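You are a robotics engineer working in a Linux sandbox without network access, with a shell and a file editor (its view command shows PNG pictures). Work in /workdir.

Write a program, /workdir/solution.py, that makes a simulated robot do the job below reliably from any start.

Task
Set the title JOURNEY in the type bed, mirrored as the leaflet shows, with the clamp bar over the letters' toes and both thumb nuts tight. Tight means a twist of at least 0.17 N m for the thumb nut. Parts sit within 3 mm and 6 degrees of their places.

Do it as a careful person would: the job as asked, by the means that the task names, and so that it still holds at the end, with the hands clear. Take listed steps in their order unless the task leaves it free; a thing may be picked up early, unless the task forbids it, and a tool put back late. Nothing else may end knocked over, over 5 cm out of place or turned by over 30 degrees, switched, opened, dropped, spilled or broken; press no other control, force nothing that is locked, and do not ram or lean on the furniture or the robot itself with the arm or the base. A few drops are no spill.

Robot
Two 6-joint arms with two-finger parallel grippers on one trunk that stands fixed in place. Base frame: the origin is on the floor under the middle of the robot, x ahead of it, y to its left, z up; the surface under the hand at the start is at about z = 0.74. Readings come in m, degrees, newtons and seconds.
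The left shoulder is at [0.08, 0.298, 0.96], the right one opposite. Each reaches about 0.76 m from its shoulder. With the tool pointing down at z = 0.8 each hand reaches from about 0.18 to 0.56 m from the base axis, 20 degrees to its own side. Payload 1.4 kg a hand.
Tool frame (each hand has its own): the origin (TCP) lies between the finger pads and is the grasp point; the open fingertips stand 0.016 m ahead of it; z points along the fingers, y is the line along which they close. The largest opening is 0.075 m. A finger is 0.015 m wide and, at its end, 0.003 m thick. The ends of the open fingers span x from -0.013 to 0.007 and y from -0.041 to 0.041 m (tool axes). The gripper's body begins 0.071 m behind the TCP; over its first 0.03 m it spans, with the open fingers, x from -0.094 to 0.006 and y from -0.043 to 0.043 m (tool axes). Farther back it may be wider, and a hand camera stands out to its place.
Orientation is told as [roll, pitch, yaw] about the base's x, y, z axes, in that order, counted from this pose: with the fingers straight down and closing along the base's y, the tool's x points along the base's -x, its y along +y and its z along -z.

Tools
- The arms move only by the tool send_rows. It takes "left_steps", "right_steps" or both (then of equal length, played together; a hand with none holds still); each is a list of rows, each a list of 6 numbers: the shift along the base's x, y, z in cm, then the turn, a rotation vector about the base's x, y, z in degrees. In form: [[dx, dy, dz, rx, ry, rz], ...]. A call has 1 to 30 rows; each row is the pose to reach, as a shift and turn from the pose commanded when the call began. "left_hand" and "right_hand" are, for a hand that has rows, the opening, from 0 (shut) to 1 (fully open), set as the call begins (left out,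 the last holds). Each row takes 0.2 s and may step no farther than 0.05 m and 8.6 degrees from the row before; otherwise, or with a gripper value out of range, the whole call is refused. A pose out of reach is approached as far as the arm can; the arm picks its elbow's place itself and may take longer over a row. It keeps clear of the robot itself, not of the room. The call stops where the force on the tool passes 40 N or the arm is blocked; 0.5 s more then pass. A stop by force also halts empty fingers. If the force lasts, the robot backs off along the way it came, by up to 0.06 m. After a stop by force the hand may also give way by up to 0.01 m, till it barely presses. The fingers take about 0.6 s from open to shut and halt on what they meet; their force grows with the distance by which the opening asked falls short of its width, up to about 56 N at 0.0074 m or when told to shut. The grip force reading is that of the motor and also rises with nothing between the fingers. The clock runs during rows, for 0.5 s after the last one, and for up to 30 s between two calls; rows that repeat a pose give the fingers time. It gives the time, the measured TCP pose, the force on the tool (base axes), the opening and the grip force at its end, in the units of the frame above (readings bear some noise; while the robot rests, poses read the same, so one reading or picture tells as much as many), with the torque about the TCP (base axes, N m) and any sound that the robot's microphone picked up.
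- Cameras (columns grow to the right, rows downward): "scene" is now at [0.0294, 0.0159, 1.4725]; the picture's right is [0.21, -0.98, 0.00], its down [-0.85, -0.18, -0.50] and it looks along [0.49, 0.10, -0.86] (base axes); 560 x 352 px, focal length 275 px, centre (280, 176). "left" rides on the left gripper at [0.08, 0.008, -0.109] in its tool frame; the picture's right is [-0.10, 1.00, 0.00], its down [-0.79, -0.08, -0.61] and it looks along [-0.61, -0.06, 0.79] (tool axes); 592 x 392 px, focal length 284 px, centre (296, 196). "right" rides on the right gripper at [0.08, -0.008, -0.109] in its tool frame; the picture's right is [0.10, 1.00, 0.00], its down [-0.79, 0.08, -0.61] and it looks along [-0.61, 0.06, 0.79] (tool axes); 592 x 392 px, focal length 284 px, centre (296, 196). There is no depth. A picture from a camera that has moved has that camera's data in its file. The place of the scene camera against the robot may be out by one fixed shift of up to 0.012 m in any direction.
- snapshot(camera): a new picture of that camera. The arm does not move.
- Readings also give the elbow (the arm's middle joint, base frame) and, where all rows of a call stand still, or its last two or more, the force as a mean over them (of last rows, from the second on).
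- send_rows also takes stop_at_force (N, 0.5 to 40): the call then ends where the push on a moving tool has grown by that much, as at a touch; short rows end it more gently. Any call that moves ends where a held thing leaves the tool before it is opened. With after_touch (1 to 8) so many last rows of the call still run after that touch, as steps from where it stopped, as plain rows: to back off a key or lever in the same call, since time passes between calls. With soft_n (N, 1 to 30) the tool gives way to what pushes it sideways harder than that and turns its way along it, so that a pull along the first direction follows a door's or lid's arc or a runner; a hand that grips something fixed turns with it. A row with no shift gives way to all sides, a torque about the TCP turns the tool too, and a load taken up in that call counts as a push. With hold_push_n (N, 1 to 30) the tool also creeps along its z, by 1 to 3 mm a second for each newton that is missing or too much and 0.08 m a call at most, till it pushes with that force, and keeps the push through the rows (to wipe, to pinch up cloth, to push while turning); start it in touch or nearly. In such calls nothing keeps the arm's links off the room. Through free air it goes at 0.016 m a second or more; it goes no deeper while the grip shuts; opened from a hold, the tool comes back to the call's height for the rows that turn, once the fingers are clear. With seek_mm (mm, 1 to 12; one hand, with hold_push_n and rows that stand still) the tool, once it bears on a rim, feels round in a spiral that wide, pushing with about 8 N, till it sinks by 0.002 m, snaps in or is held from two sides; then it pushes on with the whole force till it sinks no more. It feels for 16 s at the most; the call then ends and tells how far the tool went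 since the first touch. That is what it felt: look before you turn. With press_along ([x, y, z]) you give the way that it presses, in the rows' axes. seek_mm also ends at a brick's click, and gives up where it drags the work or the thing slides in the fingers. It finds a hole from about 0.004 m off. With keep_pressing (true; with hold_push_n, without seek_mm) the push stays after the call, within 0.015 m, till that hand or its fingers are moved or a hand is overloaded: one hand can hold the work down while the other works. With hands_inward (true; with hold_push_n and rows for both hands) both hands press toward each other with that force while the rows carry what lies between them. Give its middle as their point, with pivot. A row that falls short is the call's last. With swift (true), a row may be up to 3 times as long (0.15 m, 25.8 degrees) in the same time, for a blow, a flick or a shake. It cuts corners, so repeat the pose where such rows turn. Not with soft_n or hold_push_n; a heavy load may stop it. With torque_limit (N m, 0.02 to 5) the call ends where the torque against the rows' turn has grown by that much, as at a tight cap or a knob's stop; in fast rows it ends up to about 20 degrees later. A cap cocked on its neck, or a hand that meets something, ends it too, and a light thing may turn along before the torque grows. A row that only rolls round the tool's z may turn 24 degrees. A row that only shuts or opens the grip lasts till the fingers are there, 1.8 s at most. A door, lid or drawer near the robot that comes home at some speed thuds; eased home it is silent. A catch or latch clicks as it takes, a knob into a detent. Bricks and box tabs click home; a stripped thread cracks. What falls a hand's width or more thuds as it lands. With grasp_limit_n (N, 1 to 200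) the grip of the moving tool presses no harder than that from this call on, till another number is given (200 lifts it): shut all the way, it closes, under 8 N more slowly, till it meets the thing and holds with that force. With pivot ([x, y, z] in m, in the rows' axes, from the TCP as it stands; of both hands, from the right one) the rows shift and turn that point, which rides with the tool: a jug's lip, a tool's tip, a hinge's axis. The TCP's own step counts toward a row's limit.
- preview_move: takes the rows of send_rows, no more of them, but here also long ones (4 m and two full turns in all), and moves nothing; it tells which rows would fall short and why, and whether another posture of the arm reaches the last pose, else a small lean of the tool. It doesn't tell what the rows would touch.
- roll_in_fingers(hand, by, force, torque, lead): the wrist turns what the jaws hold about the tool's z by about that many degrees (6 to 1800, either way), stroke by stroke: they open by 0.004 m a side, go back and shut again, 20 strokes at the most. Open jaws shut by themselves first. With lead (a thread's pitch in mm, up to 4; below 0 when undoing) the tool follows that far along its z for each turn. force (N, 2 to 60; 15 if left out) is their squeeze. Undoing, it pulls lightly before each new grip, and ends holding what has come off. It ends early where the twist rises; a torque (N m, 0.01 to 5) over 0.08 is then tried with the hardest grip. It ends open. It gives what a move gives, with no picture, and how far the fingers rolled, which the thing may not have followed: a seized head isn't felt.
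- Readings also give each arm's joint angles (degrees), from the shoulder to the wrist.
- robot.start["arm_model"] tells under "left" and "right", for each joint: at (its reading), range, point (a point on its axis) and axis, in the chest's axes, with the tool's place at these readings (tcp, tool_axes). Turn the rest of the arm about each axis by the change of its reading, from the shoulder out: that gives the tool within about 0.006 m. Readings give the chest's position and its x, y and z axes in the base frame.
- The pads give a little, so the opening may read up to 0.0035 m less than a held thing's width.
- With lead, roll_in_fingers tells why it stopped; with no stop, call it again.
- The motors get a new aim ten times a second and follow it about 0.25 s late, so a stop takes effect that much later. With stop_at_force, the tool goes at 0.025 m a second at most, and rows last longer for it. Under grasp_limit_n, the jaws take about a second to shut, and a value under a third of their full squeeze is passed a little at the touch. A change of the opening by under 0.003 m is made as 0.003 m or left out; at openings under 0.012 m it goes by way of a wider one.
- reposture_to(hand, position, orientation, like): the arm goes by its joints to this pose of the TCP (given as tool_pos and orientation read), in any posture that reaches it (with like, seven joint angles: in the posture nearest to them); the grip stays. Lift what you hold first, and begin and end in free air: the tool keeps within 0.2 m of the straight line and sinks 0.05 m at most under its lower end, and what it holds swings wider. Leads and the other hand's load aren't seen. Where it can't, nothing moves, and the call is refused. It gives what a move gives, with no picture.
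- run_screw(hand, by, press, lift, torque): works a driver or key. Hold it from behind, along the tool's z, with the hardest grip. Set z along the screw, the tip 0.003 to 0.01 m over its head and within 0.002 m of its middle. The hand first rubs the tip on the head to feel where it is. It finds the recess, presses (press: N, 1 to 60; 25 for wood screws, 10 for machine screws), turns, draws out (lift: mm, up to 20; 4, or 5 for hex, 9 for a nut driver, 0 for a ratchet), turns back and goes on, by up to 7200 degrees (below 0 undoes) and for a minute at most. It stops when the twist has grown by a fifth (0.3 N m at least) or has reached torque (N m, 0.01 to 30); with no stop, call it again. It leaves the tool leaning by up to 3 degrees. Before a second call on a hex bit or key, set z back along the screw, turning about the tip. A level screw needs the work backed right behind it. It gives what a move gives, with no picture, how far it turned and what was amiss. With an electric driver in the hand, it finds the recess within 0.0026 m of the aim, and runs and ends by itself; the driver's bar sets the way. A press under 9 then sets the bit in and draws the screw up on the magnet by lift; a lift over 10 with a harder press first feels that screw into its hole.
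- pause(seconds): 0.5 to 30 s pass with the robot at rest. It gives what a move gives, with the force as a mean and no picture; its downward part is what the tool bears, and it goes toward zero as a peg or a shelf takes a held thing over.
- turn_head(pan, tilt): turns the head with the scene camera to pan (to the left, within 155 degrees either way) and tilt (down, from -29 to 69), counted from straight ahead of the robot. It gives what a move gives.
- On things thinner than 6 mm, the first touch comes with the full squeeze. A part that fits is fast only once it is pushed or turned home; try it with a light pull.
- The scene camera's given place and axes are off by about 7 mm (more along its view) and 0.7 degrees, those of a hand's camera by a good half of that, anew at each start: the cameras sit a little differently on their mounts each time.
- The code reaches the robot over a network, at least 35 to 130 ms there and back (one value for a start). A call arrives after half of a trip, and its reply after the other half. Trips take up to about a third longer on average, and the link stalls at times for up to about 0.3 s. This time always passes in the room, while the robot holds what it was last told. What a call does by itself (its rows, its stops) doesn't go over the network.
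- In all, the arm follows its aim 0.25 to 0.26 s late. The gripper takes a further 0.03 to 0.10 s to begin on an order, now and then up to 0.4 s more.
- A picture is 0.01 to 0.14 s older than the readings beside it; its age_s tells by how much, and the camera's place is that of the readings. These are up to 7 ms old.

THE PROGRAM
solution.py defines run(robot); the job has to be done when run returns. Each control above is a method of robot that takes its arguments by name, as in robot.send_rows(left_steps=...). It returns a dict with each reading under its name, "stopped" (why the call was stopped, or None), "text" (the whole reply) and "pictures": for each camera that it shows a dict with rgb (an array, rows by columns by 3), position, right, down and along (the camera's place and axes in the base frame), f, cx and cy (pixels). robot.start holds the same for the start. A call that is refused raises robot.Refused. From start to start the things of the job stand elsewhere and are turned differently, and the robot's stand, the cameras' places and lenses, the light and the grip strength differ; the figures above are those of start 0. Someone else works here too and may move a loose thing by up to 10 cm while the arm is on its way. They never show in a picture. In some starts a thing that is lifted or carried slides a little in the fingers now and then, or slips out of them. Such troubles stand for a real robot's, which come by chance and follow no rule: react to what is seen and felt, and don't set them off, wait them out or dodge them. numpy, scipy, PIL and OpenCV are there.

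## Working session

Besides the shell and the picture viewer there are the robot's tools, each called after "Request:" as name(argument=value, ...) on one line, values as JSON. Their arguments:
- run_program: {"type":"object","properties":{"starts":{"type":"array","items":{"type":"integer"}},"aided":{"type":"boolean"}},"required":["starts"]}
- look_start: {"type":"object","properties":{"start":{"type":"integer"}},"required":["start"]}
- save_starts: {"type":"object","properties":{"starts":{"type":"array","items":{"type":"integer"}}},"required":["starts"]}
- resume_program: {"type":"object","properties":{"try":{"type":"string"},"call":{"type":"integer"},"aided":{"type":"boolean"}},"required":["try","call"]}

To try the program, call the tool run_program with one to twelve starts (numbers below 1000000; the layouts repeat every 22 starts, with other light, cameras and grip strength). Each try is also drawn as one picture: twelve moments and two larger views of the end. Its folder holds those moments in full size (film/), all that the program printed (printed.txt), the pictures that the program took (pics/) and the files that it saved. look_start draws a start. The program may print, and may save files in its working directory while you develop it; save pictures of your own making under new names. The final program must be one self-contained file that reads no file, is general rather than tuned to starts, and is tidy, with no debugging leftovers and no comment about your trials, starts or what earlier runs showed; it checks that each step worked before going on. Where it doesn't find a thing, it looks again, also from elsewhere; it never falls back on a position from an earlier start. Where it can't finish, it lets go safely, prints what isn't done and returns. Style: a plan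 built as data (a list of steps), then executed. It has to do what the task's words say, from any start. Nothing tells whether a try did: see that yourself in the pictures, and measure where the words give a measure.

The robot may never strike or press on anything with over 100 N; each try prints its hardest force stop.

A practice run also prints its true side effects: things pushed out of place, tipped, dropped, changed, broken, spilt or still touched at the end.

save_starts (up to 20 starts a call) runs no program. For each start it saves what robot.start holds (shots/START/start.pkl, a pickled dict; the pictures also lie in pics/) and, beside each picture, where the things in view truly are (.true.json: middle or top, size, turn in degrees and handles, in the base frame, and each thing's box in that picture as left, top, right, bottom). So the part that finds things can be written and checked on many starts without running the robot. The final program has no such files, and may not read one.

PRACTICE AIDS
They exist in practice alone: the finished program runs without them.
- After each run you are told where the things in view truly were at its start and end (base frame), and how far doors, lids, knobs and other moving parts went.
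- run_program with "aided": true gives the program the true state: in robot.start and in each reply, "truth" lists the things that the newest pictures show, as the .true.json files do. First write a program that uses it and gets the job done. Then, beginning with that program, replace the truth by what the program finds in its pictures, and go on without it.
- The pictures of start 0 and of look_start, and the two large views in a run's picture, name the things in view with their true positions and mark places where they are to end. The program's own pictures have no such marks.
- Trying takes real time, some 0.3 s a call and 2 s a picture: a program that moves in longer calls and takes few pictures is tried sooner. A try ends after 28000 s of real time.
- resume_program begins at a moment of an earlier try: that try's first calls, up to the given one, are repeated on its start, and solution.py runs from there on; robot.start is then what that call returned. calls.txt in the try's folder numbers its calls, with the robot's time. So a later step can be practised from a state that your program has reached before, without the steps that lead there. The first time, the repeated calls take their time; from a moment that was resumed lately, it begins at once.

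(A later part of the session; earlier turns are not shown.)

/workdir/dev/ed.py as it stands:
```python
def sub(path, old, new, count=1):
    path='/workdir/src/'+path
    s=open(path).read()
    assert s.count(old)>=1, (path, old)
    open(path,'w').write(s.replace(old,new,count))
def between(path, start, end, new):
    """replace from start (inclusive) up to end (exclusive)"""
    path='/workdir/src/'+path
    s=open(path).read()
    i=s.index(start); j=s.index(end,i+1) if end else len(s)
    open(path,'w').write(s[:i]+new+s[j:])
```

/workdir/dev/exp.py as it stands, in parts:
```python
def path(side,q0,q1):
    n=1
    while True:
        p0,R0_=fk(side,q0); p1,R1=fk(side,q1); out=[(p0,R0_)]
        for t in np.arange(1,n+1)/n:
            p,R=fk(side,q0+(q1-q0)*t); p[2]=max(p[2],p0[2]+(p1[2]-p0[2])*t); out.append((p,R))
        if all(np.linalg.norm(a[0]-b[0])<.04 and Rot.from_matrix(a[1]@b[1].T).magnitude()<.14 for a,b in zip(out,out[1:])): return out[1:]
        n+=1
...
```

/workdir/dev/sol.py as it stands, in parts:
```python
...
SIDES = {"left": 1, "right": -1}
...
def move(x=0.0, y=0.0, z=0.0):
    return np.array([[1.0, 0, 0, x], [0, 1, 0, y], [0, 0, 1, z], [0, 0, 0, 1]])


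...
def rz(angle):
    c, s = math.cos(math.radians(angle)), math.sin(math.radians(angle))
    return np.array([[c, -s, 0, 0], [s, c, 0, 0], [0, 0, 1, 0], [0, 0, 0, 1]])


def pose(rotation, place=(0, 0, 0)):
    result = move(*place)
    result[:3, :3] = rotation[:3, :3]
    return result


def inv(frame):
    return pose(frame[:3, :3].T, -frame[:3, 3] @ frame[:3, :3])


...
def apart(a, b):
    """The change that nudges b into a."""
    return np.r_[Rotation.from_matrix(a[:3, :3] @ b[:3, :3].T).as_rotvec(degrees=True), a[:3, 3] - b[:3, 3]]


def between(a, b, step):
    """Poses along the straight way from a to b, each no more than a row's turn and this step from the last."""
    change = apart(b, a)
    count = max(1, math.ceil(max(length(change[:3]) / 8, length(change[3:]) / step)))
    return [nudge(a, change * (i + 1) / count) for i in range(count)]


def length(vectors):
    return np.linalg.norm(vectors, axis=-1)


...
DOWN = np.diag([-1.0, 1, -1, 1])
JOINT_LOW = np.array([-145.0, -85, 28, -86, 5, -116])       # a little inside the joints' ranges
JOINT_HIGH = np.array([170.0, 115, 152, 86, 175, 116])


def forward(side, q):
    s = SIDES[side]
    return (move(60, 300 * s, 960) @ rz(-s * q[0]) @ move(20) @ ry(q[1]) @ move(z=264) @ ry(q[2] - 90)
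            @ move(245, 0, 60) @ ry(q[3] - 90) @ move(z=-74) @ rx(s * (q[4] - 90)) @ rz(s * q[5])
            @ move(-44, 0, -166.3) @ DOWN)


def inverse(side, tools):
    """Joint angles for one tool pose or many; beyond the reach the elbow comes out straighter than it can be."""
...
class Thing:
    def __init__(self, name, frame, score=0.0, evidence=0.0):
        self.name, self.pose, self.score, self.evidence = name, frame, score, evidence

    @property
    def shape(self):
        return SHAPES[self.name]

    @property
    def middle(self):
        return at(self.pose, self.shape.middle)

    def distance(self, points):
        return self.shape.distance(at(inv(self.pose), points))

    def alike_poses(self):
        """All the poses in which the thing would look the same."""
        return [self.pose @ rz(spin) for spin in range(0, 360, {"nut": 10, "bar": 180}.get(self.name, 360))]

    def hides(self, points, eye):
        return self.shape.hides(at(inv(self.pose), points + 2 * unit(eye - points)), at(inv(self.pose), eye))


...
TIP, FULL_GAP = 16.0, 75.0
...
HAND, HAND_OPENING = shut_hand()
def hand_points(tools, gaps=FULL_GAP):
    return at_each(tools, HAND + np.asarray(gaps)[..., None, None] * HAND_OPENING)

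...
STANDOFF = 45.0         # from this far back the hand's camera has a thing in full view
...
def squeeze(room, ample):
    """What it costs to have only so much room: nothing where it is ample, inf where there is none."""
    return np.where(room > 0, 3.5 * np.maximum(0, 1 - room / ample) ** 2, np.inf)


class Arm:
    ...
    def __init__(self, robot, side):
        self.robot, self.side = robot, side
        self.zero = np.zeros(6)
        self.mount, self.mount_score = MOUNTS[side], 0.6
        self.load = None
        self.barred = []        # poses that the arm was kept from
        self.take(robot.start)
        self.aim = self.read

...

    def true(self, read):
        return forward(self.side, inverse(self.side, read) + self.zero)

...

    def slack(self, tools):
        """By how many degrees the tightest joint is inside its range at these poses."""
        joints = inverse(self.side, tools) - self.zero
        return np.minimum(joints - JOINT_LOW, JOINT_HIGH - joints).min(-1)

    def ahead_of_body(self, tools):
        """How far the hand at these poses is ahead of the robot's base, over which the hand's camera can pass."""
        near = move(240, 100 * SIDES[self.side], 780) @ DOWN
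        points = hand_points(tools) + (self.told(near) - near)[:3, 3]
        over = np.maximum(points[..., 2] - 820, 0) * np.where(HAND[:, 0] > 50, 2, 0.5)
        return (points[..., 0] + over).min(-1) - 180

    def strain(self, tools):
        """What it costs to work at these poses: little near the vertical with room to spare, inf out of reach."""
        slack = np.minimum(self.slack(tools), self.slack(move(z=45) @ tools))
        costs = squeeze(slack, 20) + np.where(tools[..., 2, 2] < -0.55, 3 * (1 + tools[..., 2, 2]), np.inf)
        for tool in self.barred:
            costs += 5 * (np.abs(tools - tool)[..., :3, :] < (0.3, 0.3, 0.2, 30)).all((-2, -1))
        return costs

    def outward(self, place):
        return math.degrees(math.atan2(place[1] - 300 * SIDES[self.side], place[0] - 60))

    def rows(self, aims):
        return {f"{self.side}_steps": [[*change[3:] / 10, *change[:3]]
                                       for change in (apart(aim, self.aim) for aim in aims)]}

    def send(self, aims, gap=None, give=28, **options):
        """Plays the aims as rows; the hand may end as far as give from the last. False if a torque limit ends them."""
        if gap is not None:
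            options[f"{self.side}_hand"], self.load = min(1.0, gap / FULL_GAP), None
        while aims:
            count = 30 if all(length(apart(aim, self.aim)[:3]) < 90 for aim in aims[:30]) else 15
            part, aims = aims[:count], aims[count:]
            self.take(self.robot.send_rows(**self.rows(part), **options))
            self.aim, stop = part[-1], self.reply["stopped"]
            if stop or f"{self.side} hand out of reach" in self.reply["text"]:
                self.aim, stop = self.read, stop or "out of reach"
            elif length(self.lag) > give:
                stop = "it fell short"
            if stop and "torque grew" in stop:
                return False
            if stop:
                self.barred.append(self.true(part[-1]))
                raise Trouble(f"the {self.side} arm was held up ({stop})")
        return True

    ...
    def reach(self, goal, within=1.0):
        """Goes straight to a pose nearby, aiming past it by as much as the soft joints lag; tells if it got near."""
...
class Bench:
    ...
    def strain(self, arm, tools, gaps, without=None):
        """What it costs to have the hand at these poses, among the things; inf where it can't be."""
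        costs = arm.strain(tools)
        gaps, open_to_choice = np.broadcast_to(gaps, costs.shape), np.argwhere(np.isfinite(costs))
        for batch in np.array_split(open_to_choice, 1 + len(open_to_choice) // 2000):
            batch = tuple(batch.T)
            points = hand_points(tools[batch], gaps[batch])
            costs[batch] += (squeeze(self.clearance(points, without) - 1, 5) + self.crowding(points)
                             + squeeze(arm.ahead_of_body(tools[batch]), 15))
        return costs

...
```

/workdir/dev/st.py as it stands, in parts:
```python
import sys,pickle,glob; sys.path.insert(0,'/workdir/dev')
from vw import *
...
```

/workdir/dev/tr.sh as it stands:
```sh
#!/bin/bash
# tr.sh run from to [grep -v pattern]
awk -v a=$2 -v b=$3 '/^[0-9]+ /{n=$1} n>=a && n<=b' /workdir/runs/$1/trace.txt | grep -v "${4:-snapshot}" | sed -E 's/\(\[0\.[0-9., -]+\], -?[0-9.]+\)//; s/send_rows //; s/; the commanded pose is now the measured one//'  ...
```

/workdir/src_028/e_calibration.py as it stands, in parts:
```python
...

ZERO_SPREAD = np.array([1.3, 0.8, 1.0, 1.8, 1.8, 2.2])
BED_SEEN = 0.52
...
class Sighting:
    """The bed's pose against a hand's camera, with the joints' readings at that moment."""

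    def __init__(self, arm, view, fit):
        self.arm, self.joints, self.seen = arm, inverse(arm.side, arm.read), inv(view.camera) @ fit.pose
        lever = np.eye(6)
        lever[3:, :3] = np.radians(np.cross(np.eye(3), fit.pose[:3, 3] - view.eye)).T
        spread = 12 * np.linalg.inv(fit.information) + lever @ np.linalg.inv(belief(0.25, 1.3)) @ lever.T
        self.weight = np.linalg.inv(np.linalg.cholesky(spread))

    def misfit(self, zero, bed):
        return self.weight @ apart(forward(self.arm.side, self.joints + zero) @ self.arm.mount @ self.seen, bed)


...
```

```bash
cd /workdir && W=200 dev/tr.sh 029_start76 296 343 'snapshot\|# look\|^[0-9]' | cut -c1-170 | head -70; echo; W=200 dev/tr.sh 029_start76 492 510 'snapshot' | cut -c1-200
```

```text
   # load Y 0.86 change [-0.0, 1.3, 0.2, -0.1, -0.0, 0.5] gap 25.4 z 790.1 [0.593, 0.335, 0.79]
   # reach miss [-0.2, -0.1, -0.1, -0.5, 0.7, 0.2] lag [0.4, 0.2, -0.0, -0.2, -1.0, -2.9]
   # load Y 0.88 change [-0.2, 0.2, 0.1, 0.8, -0.0, -1.1] gap 25.4 z 804.0 [0.422, -0.099, 0.802]
   # bed True 0.74 [366.3, -76.2, 740.5] 171.04 0.14  ('load in bed', [-0.2, -0.3, 0.0, -55.5, 10.7, 51.9])
   # reach miss [0.2, 0.2, 0.0, -0.1, -0.7, 0.3] lag [0.2, -0.0, -0.1, -0.0, -0.3, -3.1]
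   # load Y 0.89 change [-0.1, 0.0, -0.0, 0.2, 0.0, -0.3] gap 25.4 z 793.1 [0.423, -0.101, 0.791]
   # bed True 0.75 [367.1, -75.7, 740.5] 171.15 0.13  ('load in bed', [-0.2, -0.3, -0.0, -56.3, 12.4, 41.0])
   # reach miss [0.2, 0.1, 0.0, 0.0, -0.2, -0.3] lag [-0.5, -0.2, -0.2, 1.0, -1.0, 3.3]
   # held [0.5, 0.4, 0.1, -59.5, 12.8, 27.7] lag [0.2, 0.1, -0.2, -0.5, 0.6, -2.3]
   # dab [-57.2, 10.5, 27.9]
   # dab [-58.5, 11.0, 28.8]
   # dab [-56.7, 11.2, 29.5]
   # dab [-58.9, 10.6, 27.4]
   # dab [-55.0, 11.3, 29.3]
   # reach miss [0.2, 0.1, 0.2, -0.1, 0.2, -2.0] lag [0.3, 0.1, -0.1, 0.2, 0.4, -1.6]
   # load Y 0.9 change [-0.1, 0.0, 0.1, -0.0, -0.0, 0.1] gap 25.4 z 790.5 [0.424, -0.099, 0.788]
   # bed True 0.76 [367.4, -75.5, 740.5] 171.24 0.14  ('load in bed', [-0.3, -0.2, 0.1, -57.1, 11.3, 38.4])
   # reach miss [-0.0, 0.1, -0.0, -1.0, -0.4, -1.4] lag [-0.3, -0.3, 0.0, 1.5, -1.2, 5.3]
   # held [0.5, 0.4, 0.1, -58.9, 12.9, 28.4] lag [0.2, 0.1, -0.1, -0.4, 0.2, -2.1]
   # dab [-57.1, 11.1, 28.6]
   # dab [-58.8, 10.8, 28.5]
   # dab [-55.7, 10.4, 28.0]
   # dab [-60.0, 11.9, 29.4]
   # dab [-55.7, 10.7, 29.8]
   # reach miss [0.3, 0.2, 0.1, 0.3, 0.4, -1.2] lag [0.3, 0.1, 0.0, 0.3, 0.9, -0.9]
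   # load Y 0.9 change [-0.0, -0.0, 0.0, 0.0, 0.0, -0.0] gap 25.4 z 791.3 [0.424, -0.1, 0.789]
   # bed True 0.77 [368.0, -74.8, 740.4] 171.35 0.14  ('load in bed', [-0.3, -0.2, -0.0, -57.1, 11.3, 39.3])
   # reach miss [0.0, 0.1, 0.3, 0.1, 0.7, -1.3] lag [-0.3, -0.3, -0.2, 1.4, -1.3, 5.5]
   # held [0.4, 0.4, 0.2, -59.0, 12.0, 28.6] lag [0.2, 0.1, -0.1, 0.3, 0.4, -2.0]
   # dab [-59.0, 10.9, 30.5]
   # dab [-58.9, 11.1, 29.5]
   # dab [-55.7, 9.5, 29.4]
   # dab [-60.1, 11.8, 30.3]
   # dab [-54.5, 11.9, 29.7]
   # PRINT Trying to set the Y: the Y doesn't go into its place.

492 1r[-0.06, 0.39, 0.76, 0.55, 0.3, -0.09] [0.3761, -0.1097, 0.7858] [-2.0, 2.5, 0.1] 0.0254 
493 3r[-0.17, -1.09, 0.0, 0.0, 0.0, 0.0] [0.3757, -0.1132, 0.7867] [-0.8, 2.1, 0.2] 0.0254 
   # held [-1.7, -1.4, 0.3, -16.4, 17.6, 16.5] lag [-1.3, -0.9, -0.2, -1.1, -10.2, -1.0]
494 5r[0.33, 2.17, -0.0, 0.0, 0.0, 0.0] [0.3767, -0.1078, 0.7854] [1.3, -3.0, 0.6] 0.0254 
   # held [0.6, -0.2, 0.2, -16.8, 13.3, 14.8] lag [1.2, -0.1, -0.1, 1.3, 6.2, 0.3]
495 3r[-0.17, -1.09, 0.0, 0.0, 0.0, 0.0] [0.3765, -0.1117, 0.7884] [-0.9, 2.1, 0.4] 0.0254 
   # held [-0.1, -0.6, 0.1, -17.2, 16.8, 17.9] lag [0.4, -0.4, -0.1, -0.2, -0.8, -2.7]
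   # caught True
496 3r[-0.09, -0.59, -0.4, 0.0, 0.0, 0.0] [0.3765, -0.1128, 0.7847] [-1.5, 3.1, 0.7] 0.0254 
   # held [-1.0, -1.0, 0.1, -17.3, 17.4, 14.4] lag [-0.5, -0.6, -0.1, -1.1, -5.6, -3.0]
497 1r[0.11, 0.56, 0.1, 0.52, 0.61, 0.09] [0.3778, -0.1117, 0.7852] [3.3, -4.0, 1.0] 0.0254 
498 3r[0.0, 0.0, 0.0, 0.0, 0.0, 0.0] left_hand=0.485 [0.3773, -0.1118, 0.7846] [1.2, 0.6, 0.5] 0.0363 
499 5r[-0.69, 0.18, 4.63, -0.0, 0.12, 0.1] [0.3695, -0.1077, 0.824] [-0.5, -0.3, -0.8] 0.0363 
   # bed True 0.74 [365.7, -76.8, 741.4] 171.27 0.11  
   # part N [0.2, -0.8, -0.0, -2.2, 0.0, 1.3] 0.89
   # STEP 11 check the row
501 30r[-10.95, 63.21, 11.84, -2.43, 11.65, 56.81] [0.2596, 0.523, 0.9469] [2.2, 1.9, -0.2] 0.0363 
502 4r[-4.01, 0.89, 0.26, -0.8, 0.04, 4.11] [0.2199, 0.5316, 0.9497] [0.3, 0.7, 0.0] 0.0363 
503 15r[18.53, 25.5, -7.78, -0.48, 0.76, 82.37] [0.4043, -0.2732, 0.8717] [-1.1, -0.3, -0.9] 0.0187 
504 9r[-4.36, 19.85, -4.93, -0.45, 0.2, 44.36] [0.3623, -0.0767, 0.8243] [-0.2, -0.4, 0.7] 0.0187 
   # bed True 0.78 [365.1, -76.1, 739.1] 171.23 0.13  
   # part J [-1.9, -1.1, -0.4, 0.8, 0.1, 0.3] 0.86
   # part O [-1.6, 0.4, 0.3, 0.7, 0.7, 0.9] 0.81
   # part U [-0.3, 1.2, 0.1, -0.3, 1.5, 2.9] 0.87
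   # part R [-2.9, -0.9, -0.0, -0.2, -0.1, -1.3] 0.91
   # part Y [-1.7, -1.1, 0.6, -1.4, 0.5, 0.0] 0.88
   # part E [-2.1, -1.3, 0.4, -2.0, 0.3, -0.3] 0.73
   # part N [-2.2, -2.9, 0.9, -2.2, 0.3, -0.5] 0.87
   # STEP 12 lay the clamp bar
   # plan bar [557.6, -221.3, 761.1] w 15.6 tilt 10 grip [0.0, 3.7, 28.5] [-0.0, -0.2, -1.0] drop None
506 15r[18.46, -15.23, -0.43, 7.39, -9.13, -73.95] right_hand=0.355 [0.5457, -0.2281, 0.82] [-2.1, -0.4, -1.0] 0.0269 
   # look bar:0.87@[561, -244, 762]/0 bar:0.72@[560, -229, 760]/1 nut:0.95@[501, -149, 756]/0
508 6r[0.77, -0.88, -2.49, 0.31, 1.23, 4.12] [0.5543, -0.2357, 0.7955] [-0.4, 0.6, 1.0] 0.0269 
   # reach miss [-0.2, -0.0, -0.4, 0.9, 1.2, 0.4] lag [0.2, 0.2, 0.1, -0.2, -1.9, -1.9]
509 5r[0.26, -0.05, -2.22, 0.21, 0.02, 0.38] [0.5543, -0.2363, 0.7933] [-1.4, 1.5, 7.6] 0.0269 
510 2r[-0.23, 0.17, 2.19, -0.05, -0.15, -0.26] [0.5542, -0.2349, 0.7951] [1.0, -0.6, 0.3] 0.0269 
   # reach miss [0.1, 0.0, -0.0, -2.7, 1.2, 21.8] lag [0.1, 0.0, -0.1, 0.1, -1.4, -1.8]
   # PRINT Trying to lay the clamp bar: something keeps the fingers from the bar.
```

```bash
cd /workdir && W=200 dev/tr.sh 029_start77 385 419 'snapshot\|# look\|^[0-9]' | cut -c1-170 | head -50; echo;  W=200 dev/tr.sh 029_start81 212 268 'snapshot\|# look\|^[0-9]' | cut -c1-170 | head -70
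```

```text
   # bed True 0.75 [394.2, -69.4, 742.3] 142.25 0.1  
   # part E [0.7, 2.2, 1.4, 1.7, -0.5, 2.6] 0.87
   # STEP 10 set the N
   # plan N [544.3, 184.6, 755.3] w 26.0 tilt 10 grip [9.6, -0.0, 29.9] [-0.2, 0.0, -1.0] drop None
   # reach miss [0.1, 0.4, 0.0, -0.5, 0.8, -1.4] lag [0.1, -0.1, -0.2, -1.3, -0.6, -1.5]
   # reach miss [0.2, -0.1, -0.3, 0.1, -0.4, -0.5] lag [-0.2, 0.3, 0.3, -0.9, -0.4, -0.5]
   # load N 0.83 change [0.0, 0.5, -0.1, -2.8, -0.1, 0.9] gap 25.2 z 788.2 [0.54, 0.194, 0.791]
   # reach miss [-0.3, -0.1, -0.0, 1.0, -0.0, 2.1] lag [0.3, 0.1, 0.0, -1.0, 0.0, -2.0]
   # load N 0.8 change [-0.0, 0.1, -0.0, 0.5, 0.1, -0.6] gap 25.2 z 806.9 [0.408, -0.077, 0.804]
   # bed True 0.76 [392.9, -68.1, 742.8] 142.0 0.01  ('load in bed', [0.2, 0.0, 0.2, -21.3, 10.7, 52.6])
   # reach miss [0.1, 0.2, 0.2, 0.8, 0.0, -1.4] lag [0.1, -0.1, -0.1, -1.2, -0.3, 0.0]
   # load N 0.79 change [-0.0, 0.1, -0.0, -0.0, 0.0, 0.1] gap 25.2 z 803.3 [0.406, -0.075, 0.801]
   # bed True 0.8 [393.3, -68.5, 742.8] 141.98 0.01  ('load in bed', [-0.0, -0.4, 0.2, -18.9, 10.5, 49.0])
   # reach miss [0.4, 0.1, 0.2, -1.3, 1.0, -1.5] lag [-0.3, -0.2, -0.2, 0.1, -1.3, 1.5]
   # load N 0.76 change [-0.1, 0.1, 0.0, 0.3, 0.0, -0.3] gap 25.2 z 793.5 [0.405, -0.075, 0.791]
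   # bed True 0.81 [393.2, -68.3, 742.7] 141.97 0.02  ('load in bed', [-0.3, -0.4, 0.2, -17.2, 11.0, 39.3])
   # reach miss [-0.3, 0.1, -0.0, -0.1, -0.4, 0.1] lag [0.2, -0.0, 0.2, -0.5, 0.4, -0.8]
   # held [0.2, 1.8, 0.3, -27.8, 12.1, 34.5] lag [1.2, 1.4, -0.1, -6.2, 5.5, -12.2]
   # dab [-9.0, 9.0, 34.9]
   # dab [-18.0, 10.8, 25.8]
   # held [0.0, 0.6, 0.3, -20.5, 11.2, 22.5] lag [0.3, 0.6, -0.1, -3.2, 2.2, -11.3]
   # held [-0.4, 0.7, 0.4, -20.5, 17.7, 22.4] lag [-0.2, 0.3, -0.1, -1.4, -1.8, -11.4]
   # held [-0.7, 1.1, 0.5, -21.0, 26.0, 22.6] lag [-0.1, 0.6, -0.1, -0.6, -0.2, -11.7]
   # held [-0.5, 1.3, 0.6, -21.0, 35.7, 22.4] lag [0.3, 0.0, -0.2, 0.3, 0.5, -11.2]
   # PRINT Trying to set the N: the N doesn't go down into the bed.

   # plan U [318.4, 151.9, 752.9] w 26.0 tilt 0 grip [-6.0, 0.0, 31.2] [0.0, 0.0, -1.0] drop None
   # reach miss [-0.3, -0.3, -0.1, 1.2, -0.3, -0.0] lag [0.0, 0.2, -0.3, 0.6, -1.4, -0.2]
   # reach miss [-0.0, -0.1, -0.1, 0.8, -0.2, 0.5] lag [0.0, 0.3, -0.1, -0.5, -0.3, -2.1]
   # load U 0.93 change [0.2, -0.4, -0.1, 1.8, 0.2, -1.6] gap 25.2 z 786.6 [0.325, 0.145, 0.785]
   # reach miss [0.0, -0.1, 0.0, -0.1, 0.5, -0.7] lag [0.2, 0.2, -0.3, -0.5, -1.4, -0.8]
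   # load U 0.9 change [0.0, -0.0, -0.0, 0.0, -0.1, 0.0] gap 25.2 z 803.9 [0.335, -0.102, 0.798]
   # bed True 0.77 [349.1, -89.4, 740.3] -170.48 0.13  ('load in bed', [-0.1, -0.1, 0.7, 13.6, 8.4, 52.1])
   # reach miss [0.0, 0.1, -0.0, 0.4, -0.0, 0.3] lag [0.2, 0.1, -0.3, -0.9, -1.4, -1.0]
   # load U 0.89 change [0.0, 0.1, -0.1, 0.2, 0.1, -0.3] gap 25.2 z 803.0 [0.328, -0.106, 0.796]
   # bed True 0.79 [349.7, -89.2, 740.2] -170.35 0.14  ('load in bed', [-0.1, 0.0, -0.0, 20.7, 11.3, 51.2])
   # reach miss [-0.0, -0.1, -0.1, -0.8, -0.6, 2.1] lag [0.2, 0.3, -0.1, -0.0, -0.8, -3.1]
   # load U 0.88 change [-0.0, -0.1, 0.1, -0.1, -0.1, 0.2] gap 25.2 z 794.2 [0.328, -0.106, 0.788]
   # bed True 0.79 [349.1, -89.2, 740.0] -170.43 0.14  ('load in bed', [0.1, 0.0, -0.1, 21.0, 11.7, 42.7])
   # reach miss [-0.4, -0.6, 0.1, 0.9, 0.3, 5.9] lag [0.2, 0.1, -0.1, -0.5, -0.9, -1.0]
   # held [0.5, 1.2, 0.3, 16.3, 11.0, 29.3] lag [0.2, 0.8, -0.4, -3.2, -1.5, -2.0]
   # dab [18.1, 12.2, 32.9]
   # dab [18.1, 11.7, 32.4]
   # dab [18.4, 10.2, 33.8]
   # dab [18.1, 14.7, 32.6]
   # dab [19.3, 10.9, 34.8]
   # reach miss [-0.0, 0.2, -0.3, 0.2, -0.3, 0.9] lag [0.2, 0.3, 0.1, 1.0, -0.8, -2.7]
   # load U 0.88 change [-0.0, 0.1, 0.0, -0.1, -0.0, 0.1] gap 25.2 z 792.8 [0.327, -0.107, 0.786]
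   # bed True 0.81 [350.3, -87.7, 740.3] -170.1 0.18  ('load in bed', [-0.0, -0.1, -0.7, 22.2, 12.5, 41.0])
   # reach miss [-0.5, -0.2, 0.1, -0.6, -1.8, 4.3] lag [0.2, 0.0, 0.1, 1.1, 0.0, -0.9]
   # held [0.8, 0.4, 0.2, 19.6, 13.3, 39.8] lag [0.4, 0.4, 0.0, -0.6, -0.1, -14.0]
   # dab [19.2, 10.9, 39.9]
   # dab [17.7, 11.4, 39.8]
   # dab [19.9, 9.8, 39.9]
   # dab [18.4, 10.9, 39.6]
   # dab [23.7, 11.3, 40.0]
   # reach miss [-0.1, 0.2, -0.3, 0.4, -1.0, 1.0] lag [0.1, 0.2, -0.0, 0.7, -0.6, -1.4]
   # load U 0.88 change [-0.1, -0.8, 0.0, -0.1, 0.1, -0.0] gap 25.2 z 793.3 [0.328, -0.107, 0.787]
   # bed True 0.79 [350.3, -88.0, 740.1] -170.18 0.17  ('load in bed', [0.1, -1.0, -0.2, 20.7, 12.0, 41.6])
   # reach miss [-0.6, -0.6, -0.1, 0.6, -1.0, 4.8] lag [0.3, 0.1, 0.0, -0.1, -0.3, -1.3]
   # held [0.7, 0.7, 0.0, 19.1, 13.1, 40.0] lag [0.3, 0.3, -0.1, -0.9, 0.1, -14.1]
   # dab [19.5, 10.3, 39.6]
   # dab [18.6, 10.0, 39.9]
   # dab [20.6, 11.9, 39.9]
   # dab [17.0, 11.7, 39.7]
   # dab [23.2, 10.0, 40.0]
   # PRINT Trying to set the U: the U doesn't go into its place.
```

```bash
cd /workdir && W=220 dev/tr.sh 029_start81 626 643 'snapshot' | cut -c1-220; echo;  W=220 dev/tr.sh 029_start82 90 133 'snapshot' | cut -c1-220; cat runs/029_start82/printed.txt
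```

```text
626 6r[-0.0, 0.01, -1.4, 0.0, 0.0, 0.0] [0.3543, -0.0825, 0.802] [-1.5, 0.3, 5.9] 0.0152 
   # held [-0.3, 0.3, 0.2, -2.0, -15.8, 36.3] lag [-0.1, -0.2, -0.3, 0.1, -0.3, -8.1]
627 10r[-0.17, -0.18, -0.0, 0.0, 0.0, 0.0] [0.3523, -0.0855, 0.7932] [-0.4, -1.6, -0.9] 0.0152 
   # dab [0.3, -13.1, 27.6]
628 1r[-0.04, -0.09, -0.37, 0.19, -0.07, 0.32] [0.3524, -0.0858, 0.7901] [-0.2, 0.1, -0.4] 0.0152 
629 14r[-0.0, 0.0, -0.7, 0.0, 0.0, 0.0] [0.3525, -0.085, 0.7831] [1.5, 0.0, 1.4] 0.0152 
   # held [-0.3, 0.4, 0.1, -0.0, -13.5, 17.5] lag [0.1, -0.1, 0.2, -0.2, -0.5, 0.1]
630 1r[0.02, 0.05, -0.21, -0.11, 0.09, -0.19] [0.3525, -0.0848, 0.7831] [2.0, 1.1, 1.7] 0.0152 
631 3r[0.0, 0.0, 0.0, 0.0, 0.0, 0.0] right_hand=0.349 [0.3523, -0.0849, 0.7821] [-0.1, 0.8, 1.1] 0.0263 
632 5r[0.1, -0.81, 4.56, 0.12, -0.04, -0.01] [0.3522, -0.0933, 0.825] [-0.4, 0.8, -1.4] 0.0263 
   # bed True 0.83 [354.4, -86.8, 738.7] -170.14 0.23  
   # part bar [-1.1, -0.0, -0.1, 1.1, -0.5, 0.6] 0.91
   # STEP 13 check the row under the bar
634 15r[-3.19, -2.11, -0.13, -6.25, 7.92, -89.43] [0.3207, -0.1125, 0.8235] [0.2, 0.5, 0.5] 0.0263 
635 15r[4.46, -1.01, -0.83, -5.53, 0.75, -89.64] [0.3653, -0.1228, 0.8158] [0.4, -0.5, -0.8] 0.0263 
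   # bed True 0.68 [355.1, -87.5, 736.4] -169.97 0.13  
   # part J [0.3, -0.1, -0.5, 2.9, 0.2, 0.9] 0.84
   # part O [0.8, -2.7, -0.9, 2.3, 0.1, 1.5] 0.8
   # part U [2.1, 4.4, -0.1, 1.2, -0.7, 1.6] 0.81
   # part R [2.7, 0.1, -0.6, 1.1, 0.8, -0.3] 0.88
   # part Y [2.1, -1.2, -1.1, -0.9, 0.1, 0.8] 0.87
   # part E [1.0, -1.1, -0.4, -1.3, 0.9, 0.4] 0.8
   # part N [2.3, -2.7, -1.1, -1.1, 0.6, 0.3] 0.86
   # part bar [0.7, 1.0, 0.1, 1.4, 0.2, -0.9] 0.71
   # STEP 14 put on the first nut
   # plan nut [465.1, -355.8, 755.7] w 25.0 tilt 0 grip [0.0, 0.0, 23.0] [0.0, 0.0, -1.0] drop None
637 14r[9.35, -23.9, -0.35, 2.11, 2.37, 39.94] right_hand=0.48 [0.4589, -0.3635, 0.8129] [-1.6, 0.5, -0.2] 0.0363 
   # look nut:1.00@[380, -395, 749]/180 nut:1.02@[464, -356, 756]/0
639 5r[-0.03, -0.01, -2.25, 0.13, 0.13, 0.03] [0.4609, -0.3634, 0.7926] [-0.4, -0.2, -0.1] 0.0363 
640 2r[-0.16, -0.01, -0.16, 0.14, 0.14, -0.05] [0.4589, -0.3633, 0.7905] [-0.8, -0.4, 0.6] 0.0363 
   # reach miss [0.2, 0.2, 0.1, 0.4, 0.3, 0.1] lag [0.1, 0.0, -0.1, -1.2, -0.3, -1.0]
641 5r[-0.05, -0.03, -2.22, -0.21, -0.24, -0.07] [0.4596, -0.3632, 0.7689] [-0.8, 0.2, 0.7] 0.0363 
642 2r[-0.08, -0.03, -0.04, -0.11, 0.08, -0.05] [0.459, -0.3633, 0.768] [0.4, -0.2, -0.8] 0.0363 
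   # reach miss [0.2, -0.1, 0.1, 0.6, 0.3, -0.2] lag [-0.1, 0.2, -0.2, -2.6, -0.8, -1.2]
643 3r[0.0, 0.0, 0.0, 0.0, 0.0, 0.0] grasp_limit_n=25 right_hand=0.0 [0.4573, -0.3632, 0.766] [-0.5, 0.9, -0.4] 0.0007 
   # PRINT Trying to put on the first nut: the right fingers shut to 1 mm on something 25 mm wide.

   # bed True 0.7 [357.1, -96.1, 738.0] -162.22 0.03  
   # STEP 3 have the bed in order
   # STEP 4 set the J
91 15r[-0.29, -28.94, 3.51, 0.28, -1.63, -88.33] [0.3449, -0.4043, 0.9258] [1.8, -0.9, 0.4] 0.0188 
92 11r[-12.44, -12.69, 2.21, -0.22, -0.9, -61.15] [0.2196, -0.5297, 0.9502] [0.4, 0.9, -0.6] 0.0188 
   # plan letter 16 wide [483.9, 318.9, 747.1] w 26.0 tilt 39 grip [14.2, 0.0, 22.1] [-0.8, 0.0, -0.6] drop [344.2, 151.9, 741.9]
93 15r[18.43, -7.7, -8.44, -13.02, -26.08, -83.47] left_hand=0.493 [0.4021, 0.4536, 0.8665] [-1.7, -0.8, -0.4] 0.037 
94 9r[8.54, -10.49, -4.94, -8.92, -21.25, -39.36] left_hand=0.493 [0.4896, 0.3488, 0.8182] [-0.3, -0.4, 0.2] 0.037 
95 3r[0.0, 0.0, -1.83, 0.0, -0.0, 0.0] [0.4894, 0.3488, 0.7996] [-2.4, -0.9, -0.1] 0.037 
   # look J:0.84@[485, 313, 746]/90
   # plan J [485.4, 313.3, 746.3] w 26.0 tilt 40 grip [14.2, 0.0, 22.1] [-0.8, 0.0, -0.6] drop [344.2, 151.9, 741.9]
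97 5r[0.16, -0.51, 1.81, -0.52, -0.38, -0.97] left_hand=0.493 [0.4893, 0.3447, 0.8139] [0.2, -0.1, 0.5] 0.037 
98 3r[0.0, 0.0, -1.93, -0.0, 0.0, 0.0] [0.4919, 0.345, 0.7987] [0.1, -0.1, 0.3] 0.037 
   # look J:0.86@[486, 314, 747]/90
100 6r[0.12, -1.61, -1.9, -0.11, 0.37, -0.41] [0.4936, 0.3287, 0.7807] [1.2, 0.5, 0.9] 0.037 
   # reach miss [0.1, -0.4, -0.1, 0.6, -0.2, 0.9] lag [-0.4, 0.7, -0.1, -1.1, -1.7, -2.9]
101 5r[0.07, -1.41, -1.78, -0.19, 0.48, 0.08] [0.494, 0.3143, 0.7617] [-0.5, 0.5, 0.4] 0.037 
   # reach miss [0.2, 0.3, -0.1, -0.3, -0.3, -1.2] lag [-0.5, 0.4, 0.0, -0.8, -1.4, -1.7]
102 3r[0.0, 0.0, 0.0, 0.0, 0.0, 0.0] grasp_limit_n=25 left_hand=0.0 [0.4935, 0.3131, 0.761] [0.6, 0.6, 0.9] 0.0312 
   # PRINT Trying to set the J: the left fingers shut to 31 mm on something 26 mm wide.
103 pause seconds=0.5 [0.2199, -0.5301, 0.9506] [-0.2, 0.4, 0.6] 0.0188 
104 1r[0.03, 0.02, 0.1, 0.19, -0.16, 0.02] [0.4932, 0.3129, 0.7612] [0.1, 0.1, 0.7] 0.0312 
105 3r[0.0, 0.0, 0.0, 0.0, 0.0, 0.0] left_hand=0.563 [0.4934, 0.313, 0.7612] [0.5, 0.9, 0.4] 0.0422 
106 5r[-0.23, 2.93, 3.45, 0.14, -0.08, 0.19] [0.489, 0.3414, 0.7936] [-2.2, -1.6, 0.1] 0.0422 
107 pause seconds=0.5 [0.2198, -0.5301, 0.9507] [-0.7, 0.6, 0.4] 0.0188 
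108 1r[-0.02, -0.01, 0.07, 0.15, 0.13, 0.2] [0.2201, -0.5302, 0.9507] [-0.2, 0.5, -0.1] 0.0188 
   # STEP 3 have the bed in order
   # STEP 4 set the J
   # plan letter 24 wide [635.1, 82.8, 752.5] w 20.5 tilt 30 grip [11.5, 10.1, 10.2] [-0.9, -0.5, 0.0] drop [350.1, 166.2, 756.2]
109 18r[10.97, -27.27, 2.21, 5.43, 9.55, 72.73] left_hand=0.42 [0.6027, 0.0699, 0.82] [-1.6, 0.9, 0.5] 0.0312 
110 2r[0.0, -0.0, -1.21, 0.0, 0.0, 0.0] [0.6024, 0.0693, 0.8092] [0.8, -0.2, 0.3] 0.0312 
   # look R:0.89@[592, 150, 760]/1 22:0.86@[632, 81, 755]/90
   # plan letter 22 wide [631.5, 81.0, 755.2] w 20.5 tilt 40 grip [11.5, 9.6, 10.2] [-0.8, -0.6, 0.0] drop [341.1, 167.5, 755.3]
112 9r[-0.89, -0.04, 1.23, -1.8, -9.37, -0.56] left_hand=0.42 [0.5914, 0.0703, 0.814] [1.6, -0.7, 0.2] 0.0312 
113 2r[0.0, -0.0, -1.28, 0.0, 0.0, 0.0] [0.5934, 0.0694, 0.8111] [1.3, 0.5, 0.6] 0.0312 
   # look 22:0.78@[630, 81, 755]/90
115 6r[1.17, -0.29, -2.42, 0.55, 0.2, 0.39] [0.6025, 0.0674, 0.7828] [-1.3, 0.6, 0.1] 0.0312 
116 2r[0.18, -0.06, 0.28, -0.01, -0.11, 0.09] [0.6049, 0.0658, 0.7857] [-1.2, 0.4, 1.0] 0.0312 
   # reach miss [-0.1, -0.0, -0.1, -0.2, -0.7, -1.2] lag [0.3, 0.2, 0.1, 0.7, 0.1, -2.0]
117 5r[1.39, -0.17, -1.58, 0.09, 0.03, 0.09] [0.619, 0.062, 0.7708] [-0.4, 0.7, -0.2] 0.0312 
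118 2r[-0.01, 0.14, -0.06, -0.1, -0.04, -0.0] [0.6197, 0.0643, 0.7706] [-0.4, 0.1, 0.6] 0.0312 
119 2r[-0.06, -0.02, -0.05, -0.15, -0.03, -0.05] [0.6191, 0.0646, 0.7678] [1.2, -0.8, -0.6] 0.0312 
120 2r[-0.02, -0.04, 0.15, -0.15, -0.03, -0.05] [0.6174, 0.0651, 0.7659] [1.0, -0.5, 0.3] 0.0312 
121 2r[0.1, -0.07, 0.28, -0.02, -0.25, 0.02] [0.6184, 0.0623, 0.7693] [4.4, -1.7, -1.3] 0.0312 
   # reach miss [0.1, -0.0, -0.3, -0.4, -1.8, -0.6] lag [-0.2, -0.1, 0.2, 1.2, 2.0, 1.7]
122 3r[0.0, 0.0, 0.0, 0.0, 0.0, 0.0] grasp_limit_n=25 left_hand=0.0 [0.6191, 0.0634, 0.769] [0.5, 0.1, -0.4] 0.0226 
123 4r[-0.05, -0.09, 3.41, 0.07, 0.0, 0.01] [0.6165, 0.0643, 0.8002] [0.3, -0.8, -0.4] 0.0226 
   # load letter 22 wide 0.82 change [0.2, 7.1, 0.2, -0.4, 0.7, 2.3] gap 22.6 z 783.5 [0.634, 0.063, 0.782]
125 20r[-28.51, 7.56, 2.51, 0.16, 7.63, 10.07] [0.3335, 0.1373, 0.8295] [0.9, -0.4, -1.3] 0.0226 
126 4r[0.02, -0.01, -3.85, 0.0, 0.0, 0.0] [0.3343, 0.1385, 0.7929] [1.4, -1.7, 0.5] 0.0226 
127 4r[-0.02, 0.04, -1.73, 0.12, 0.03, -0.12] [0.3341, 0.1383, 0.7756] [-0.3, 0.4, 0.8] 0.0226 
   # reach miss [-0.1, -0.0, 0.1, 0.0, -0.6, 0.0] lag [0.2, 0.1, -0.2, -0.2, 1.0, -1.2]
128 3r[0.0, 0.0, -0.7, 0.0, 0.0, 0.0] [0.3344, 0.1384, 0.7687] [-0.5, -0.2, 0.6] 0.0226 
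129 3r[0.0, 0.0, -0.7, 0.0, 0.0, 0.0] [0.337, 0.1367, 0.7655] [-1.3, 0.6, 4.9] 0.0226 
130 3r[0.0, 0.0, -0.7, 0.0, 0.0, 0.0] [0.34, 0.1358, 0.7641] [-4.2, 2.5, 11.7] 0.0226 
131 1r[0.61, -0.35, 0.97, -0.51, -1.68, 0.35] [0.3403, 0.1354, 0.765] [0.1, -0.2, 0.6] 0.0226 
132 3r[0.0, 0.0, 0.0, 0.0, 0.0, 0.0] left_hand=0.448 [0.3408, 0.1351, 0.7648] [-0.1, 0.6, 0.3] 0.0336 
133 5r[-2.57, -0.04, 3.89, -0.17, -0.28, 0.01] [0.3182, 0.1354, 0.7934] [-0.1, 1.6, -0.6] 0.0336 left hand out of reach, approached as far as the arm can: row 4 (row 4: the arm would meet the robot's body; short by 0.008
   # PRINT Trying to set the J: the left arm was held up (out of reach).
Trying to set the J: the left fingers shut to 31 mm on something 26 mm wide. [102]
Trying to set the J: the left arm was held up (out of reach). [133]
Withdrawing: the left arm was held up (out of reach). [137]
Withdrawing: the left arm was held up (out of reach). [141]
Withdrawing: the left arm was held up (out of reach). [145]
Withdrawing: the left arm was held up (out of reach). [149]
Done. [882]
end; wall 1934 cpu 131
```

```bash
cd /workdir && cp -r src src_029 && cat dev/ed.py && cat > /tmp/e1.py <<'E'
import sys; sys.path.insert(0,'/workdir/dev')
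from ed import *
A,D,E_,H,I,J,K=['src/'+f+'.py' for f in 'a_geometry d_arm e_calibration h_bench i_grips j_handling k_steps'.split()]
sub(A,'''JOINT_LOW = np.array([-145.0, -85, 28, -86, 5, -116])       # a little inside the joints' ranges
JOINT_HIGH = np.array([170.0, 115, 152, 86, 175, 116])
''','''JOINT_LOW = np.array([-145.0, -85, 28, -86, 5, -116])       # a little inside the joints' ranges
JOINT_HIGH = np.array([170.0, 115, 152, 86, 175, 116])
JOINT_PLAY = np.array([1.5, 1.5, 8, 1.5, 1.5, 1.5])         # how far past these an aim may still lie
''')
sub(D,'''        self.zero = np.zeros(6)
        self.mount''','''        self.set_errors(np.zeros(9))
        self.mount''')
between(D,'    def true(self, read):','    @property\n    def tool','''    def set_errors(self, errors):
        """Six joint zeros and a shift; beyond that the readings are taken to be right in place at the home pose."""
        home = move(380, 255 * SIDES[self.side], 1025) @ DOWN
        self.zero = errors[:6]
        self.offset = move(*(home - forward(self.side, inverse(self.side, home) + self.zero))[:3, 3] + errors[6:])

    def true(self, read):
        return self.offset @ forward(self.side, inverse(self.side, read) + self.zero)

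    def told_joints(self, tools):
        return inverse(self.side, inv(self.offset) @ tools) - self.zero

    def told(self, tool):
        return forward(self.side, self.told_joints(tool))

''')
between(D,'    def slack(self, tools):','    def outward','''    def slack(self, tools):
        """By how many degrees the tightest joint is inside its range at these poses, in truth and by its reading."""
        joints = np.array([inverse(self.side, tools), self.told_joints(tools)])
        return np.minimum(joints - JOINT_LOW, JOINT_HIGH - joints).min((0, -1))

    def ahead_of_body(self, tools):
        """How far the hand at these poses is ahead of the robot's base, over which the hand's camera can pass."""
        near = move(240, 100 * SIDES[self.side], 780) @ DOWN
        points = hand_points(np.array([tools, self.told(near) @ inv(near) @ tools]))
        over = np.maximum(points[..., 2] - 820, 0) * np.where(HAND[:, 0] > 50, 2, 0.5)
        return (points[..., 0] + over).min((0, -1)) - 180

    def strain(self, tools):
        """What it costs to work at these poses: little near the vertical with room to spare, inf out of reach."""
        slack = self.slack(np.array([tools, move(z=STANDOFF) @ tools, tools @ move(z=-STANDOFF)])).min(0)
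        costs = squeeze(slack, 20) + np.where(tools[..., 2, 2] < -0.55, 3 * (1 + tools[..., 2, 2]), np.inf)
        for tool in self.barred:
            costs += 5 * (np.abs(tools - tool)[..., :3, :] < (0.3, 0.3, 0.2, 60)).all((-2, -1))
        return costs

    def nearness(self, tools):
        """What it costs to work this near to the robot's body."""
        return squeeze(np.minimum(self.ahead_of_body(tools), self.ahead_of_body(tools @ move(z=-STANDOFF))), 15)

''')
sub(D,'''            options[f"{self.side}_hand"], self.load = min(1.0, gap / FULL_GAP), None
        while aims:
''','''            options[f"{self.side}_hand"], self.load = min(1.0, gap / FULL_GAP), None
        aims = [self.aim] + [self.in_range(aim) for aim in aims]
        aims = [row for pair in zip(aims, aims[1:]) for row in between(*pair, 45, 8.4)]
        while aims:
''')
sub(D,'''    def rows(self, aims):''','''    def in_range(self, aim):
        joints = inverse(self.side, aim)
        possible = np.clip(joints, JOINT_LOW - JOINT_PLAY, JOINT_HIGH + JOINT_PLAY)
        return aim if (possible == joints).all() else forward(self.side, possible)

    def rows(self, aims):''')
sub(A,'''def between(a, b, step):
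    """Poses along the straight way from a to b, each no more than a row's turn and this step from the last."""''','''def between(a, b, step, turn=8.0):
    """Poses along the straight way from a to b, each no more than this step and turn from the last."""''')
sub(A,'length(change[:3]) / 8, length','length(change[:3]) / turn, length')
sub(E_,'ZERO_SPREAD = np.array([1.3, 0.8, 1.0, 1.8, 1.8, 2.2])','ERROR_SPREAD = np.array([0.6, 0.5, 0.9, 2.8, 1.6, 2.8, 2.5, 2.5, 2])')
sub(E_,'with the joints\' readings at that moment','with the arm\'s reading at that moment')
sub(E_,'self.arm, self.joints, self.seen = arm, inverse(arm.side, arm.read), inv','self.arm, self.read, self.seen = arm, arm.read, inv')
between(E_,'    def misfit(self, zero, bed):',None,'''    def misfit(self, bed):
        return self.weight @ apart(self.arm.true(self.read) @ self.arm.mount @ self.seen, bed)


def reconcile(arms, sightings, rough):
    """Sets the arms' errors so that all sightings agree; gives the bed's pose and each sighting's misfit."""
    def bed_at(values):
        return move(*values[:2]) @ rough @ rz(values[2])

    def misfits(values):
        errors = values[3:].reshape(len(arms), -1)
        for arm, error in zip(arms, errors):
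            arm.set_errors(error.copy())
        return np.concatenate([sighting.misfit(bed_at(values)) for sighting in sightings]
                              + [*errors / ERROR_SPREAD, values[:3] / (12, 12, 0.8)])

    start = np.zeros(3 + len(arms) * len(ERROR_SPREAD))
    best = optimize.least_squares(misfits, start, loss="soft_l1", f_scale=2, max_nfev=20).x
    return bed_at(best), length(misfits(best)[:6 * len(sightings)].reshape(-1, 6))
''')
sub(H,"+ squeeze(arm.ahead_of_body(tools[batch]), 15))","+ arm.nearness(tools[batch]))")
E
python3 /tmp/e1.py; tail -20 src/e_calibration.py
```

```text
def sub(path, old, new, count=1):
    path='/workdir/src/'+path
    s=open(path).read()
    assert s.count(old)>=1, (path, old)
    open(path,'w').write(s.replace(old,new,count))
def between(path, start, end, new):
    """replace from start (inclusive) up to end (exclusive)"""
    path='/workdir/src/'+path
    s=open(path).read()
    i=s.index(start); j=s.index(end,i+1) if end else len(s)
    open(path,'w').write(s[:i]+new+s[j:])

    def misfit(self, zero, bed):
        return self.weight @ apart(forward(self.arm.side, self.joints + zero) @ self.arm.mount @ self.seen, bed)


def reconcile(arms, sightings, rough):
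    """Sets the joint zeros that make all sightings agree; gives the bed's pose and each sighting's misfit."""
    def bed_at(values):
        return move(*values[:2]) @ rough @ rz(values[2])

    def misfits(values):
        zeros = dict(zip(arms, values[3:].reshape(-1, 6)))
        return np.concatenate([sighting.misfit(zeros[sighting.arm], bed_at(values)) for sighting in sightings]
                              + [zero / ZERO_SPREAD for zero in zeros.values()] + [values[:3] / (12, 12, 0.8)])

    best = optimize.least_squares(misfits, np.zeros(3 + 6 * len(arms)), loss="soft_l1", f_scale=2, max_nfev=20)
    for arm, zero in zip(arms, best.x[3:].reshape(-1, 6)):
        arm.zero = zero
    return bed_at(best.x), length(best.fun[:6 * len(sightings)].reshape(-1, 6))
Traceback (most recent call last):
  File "/tmp/e1.py", line 4, in <module>
    sub(A,'''JOINT_LOW = np.array([-145.0, -85, 28, -86, 5, -116])       # a little inside the joints' ranges
    ~~~^^^^^^^^^^^^^^^^^^^^^^^^^^^^^^^^^^^^^^^^^^^^^^^^^^^^^^^^^^^^^^^^^^^^^^^^^^^^^^^^^^^^^^^^^^^^^^^^^^^^^^
  File "/workdir/dev/ed.py", line 3, in sub
    s=open(path).read()
      ~~~~^^^^^^
FileNotFoundError: [Errno 2] No such file or directory: '/workdir/src/src/a_geometry.py'
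```

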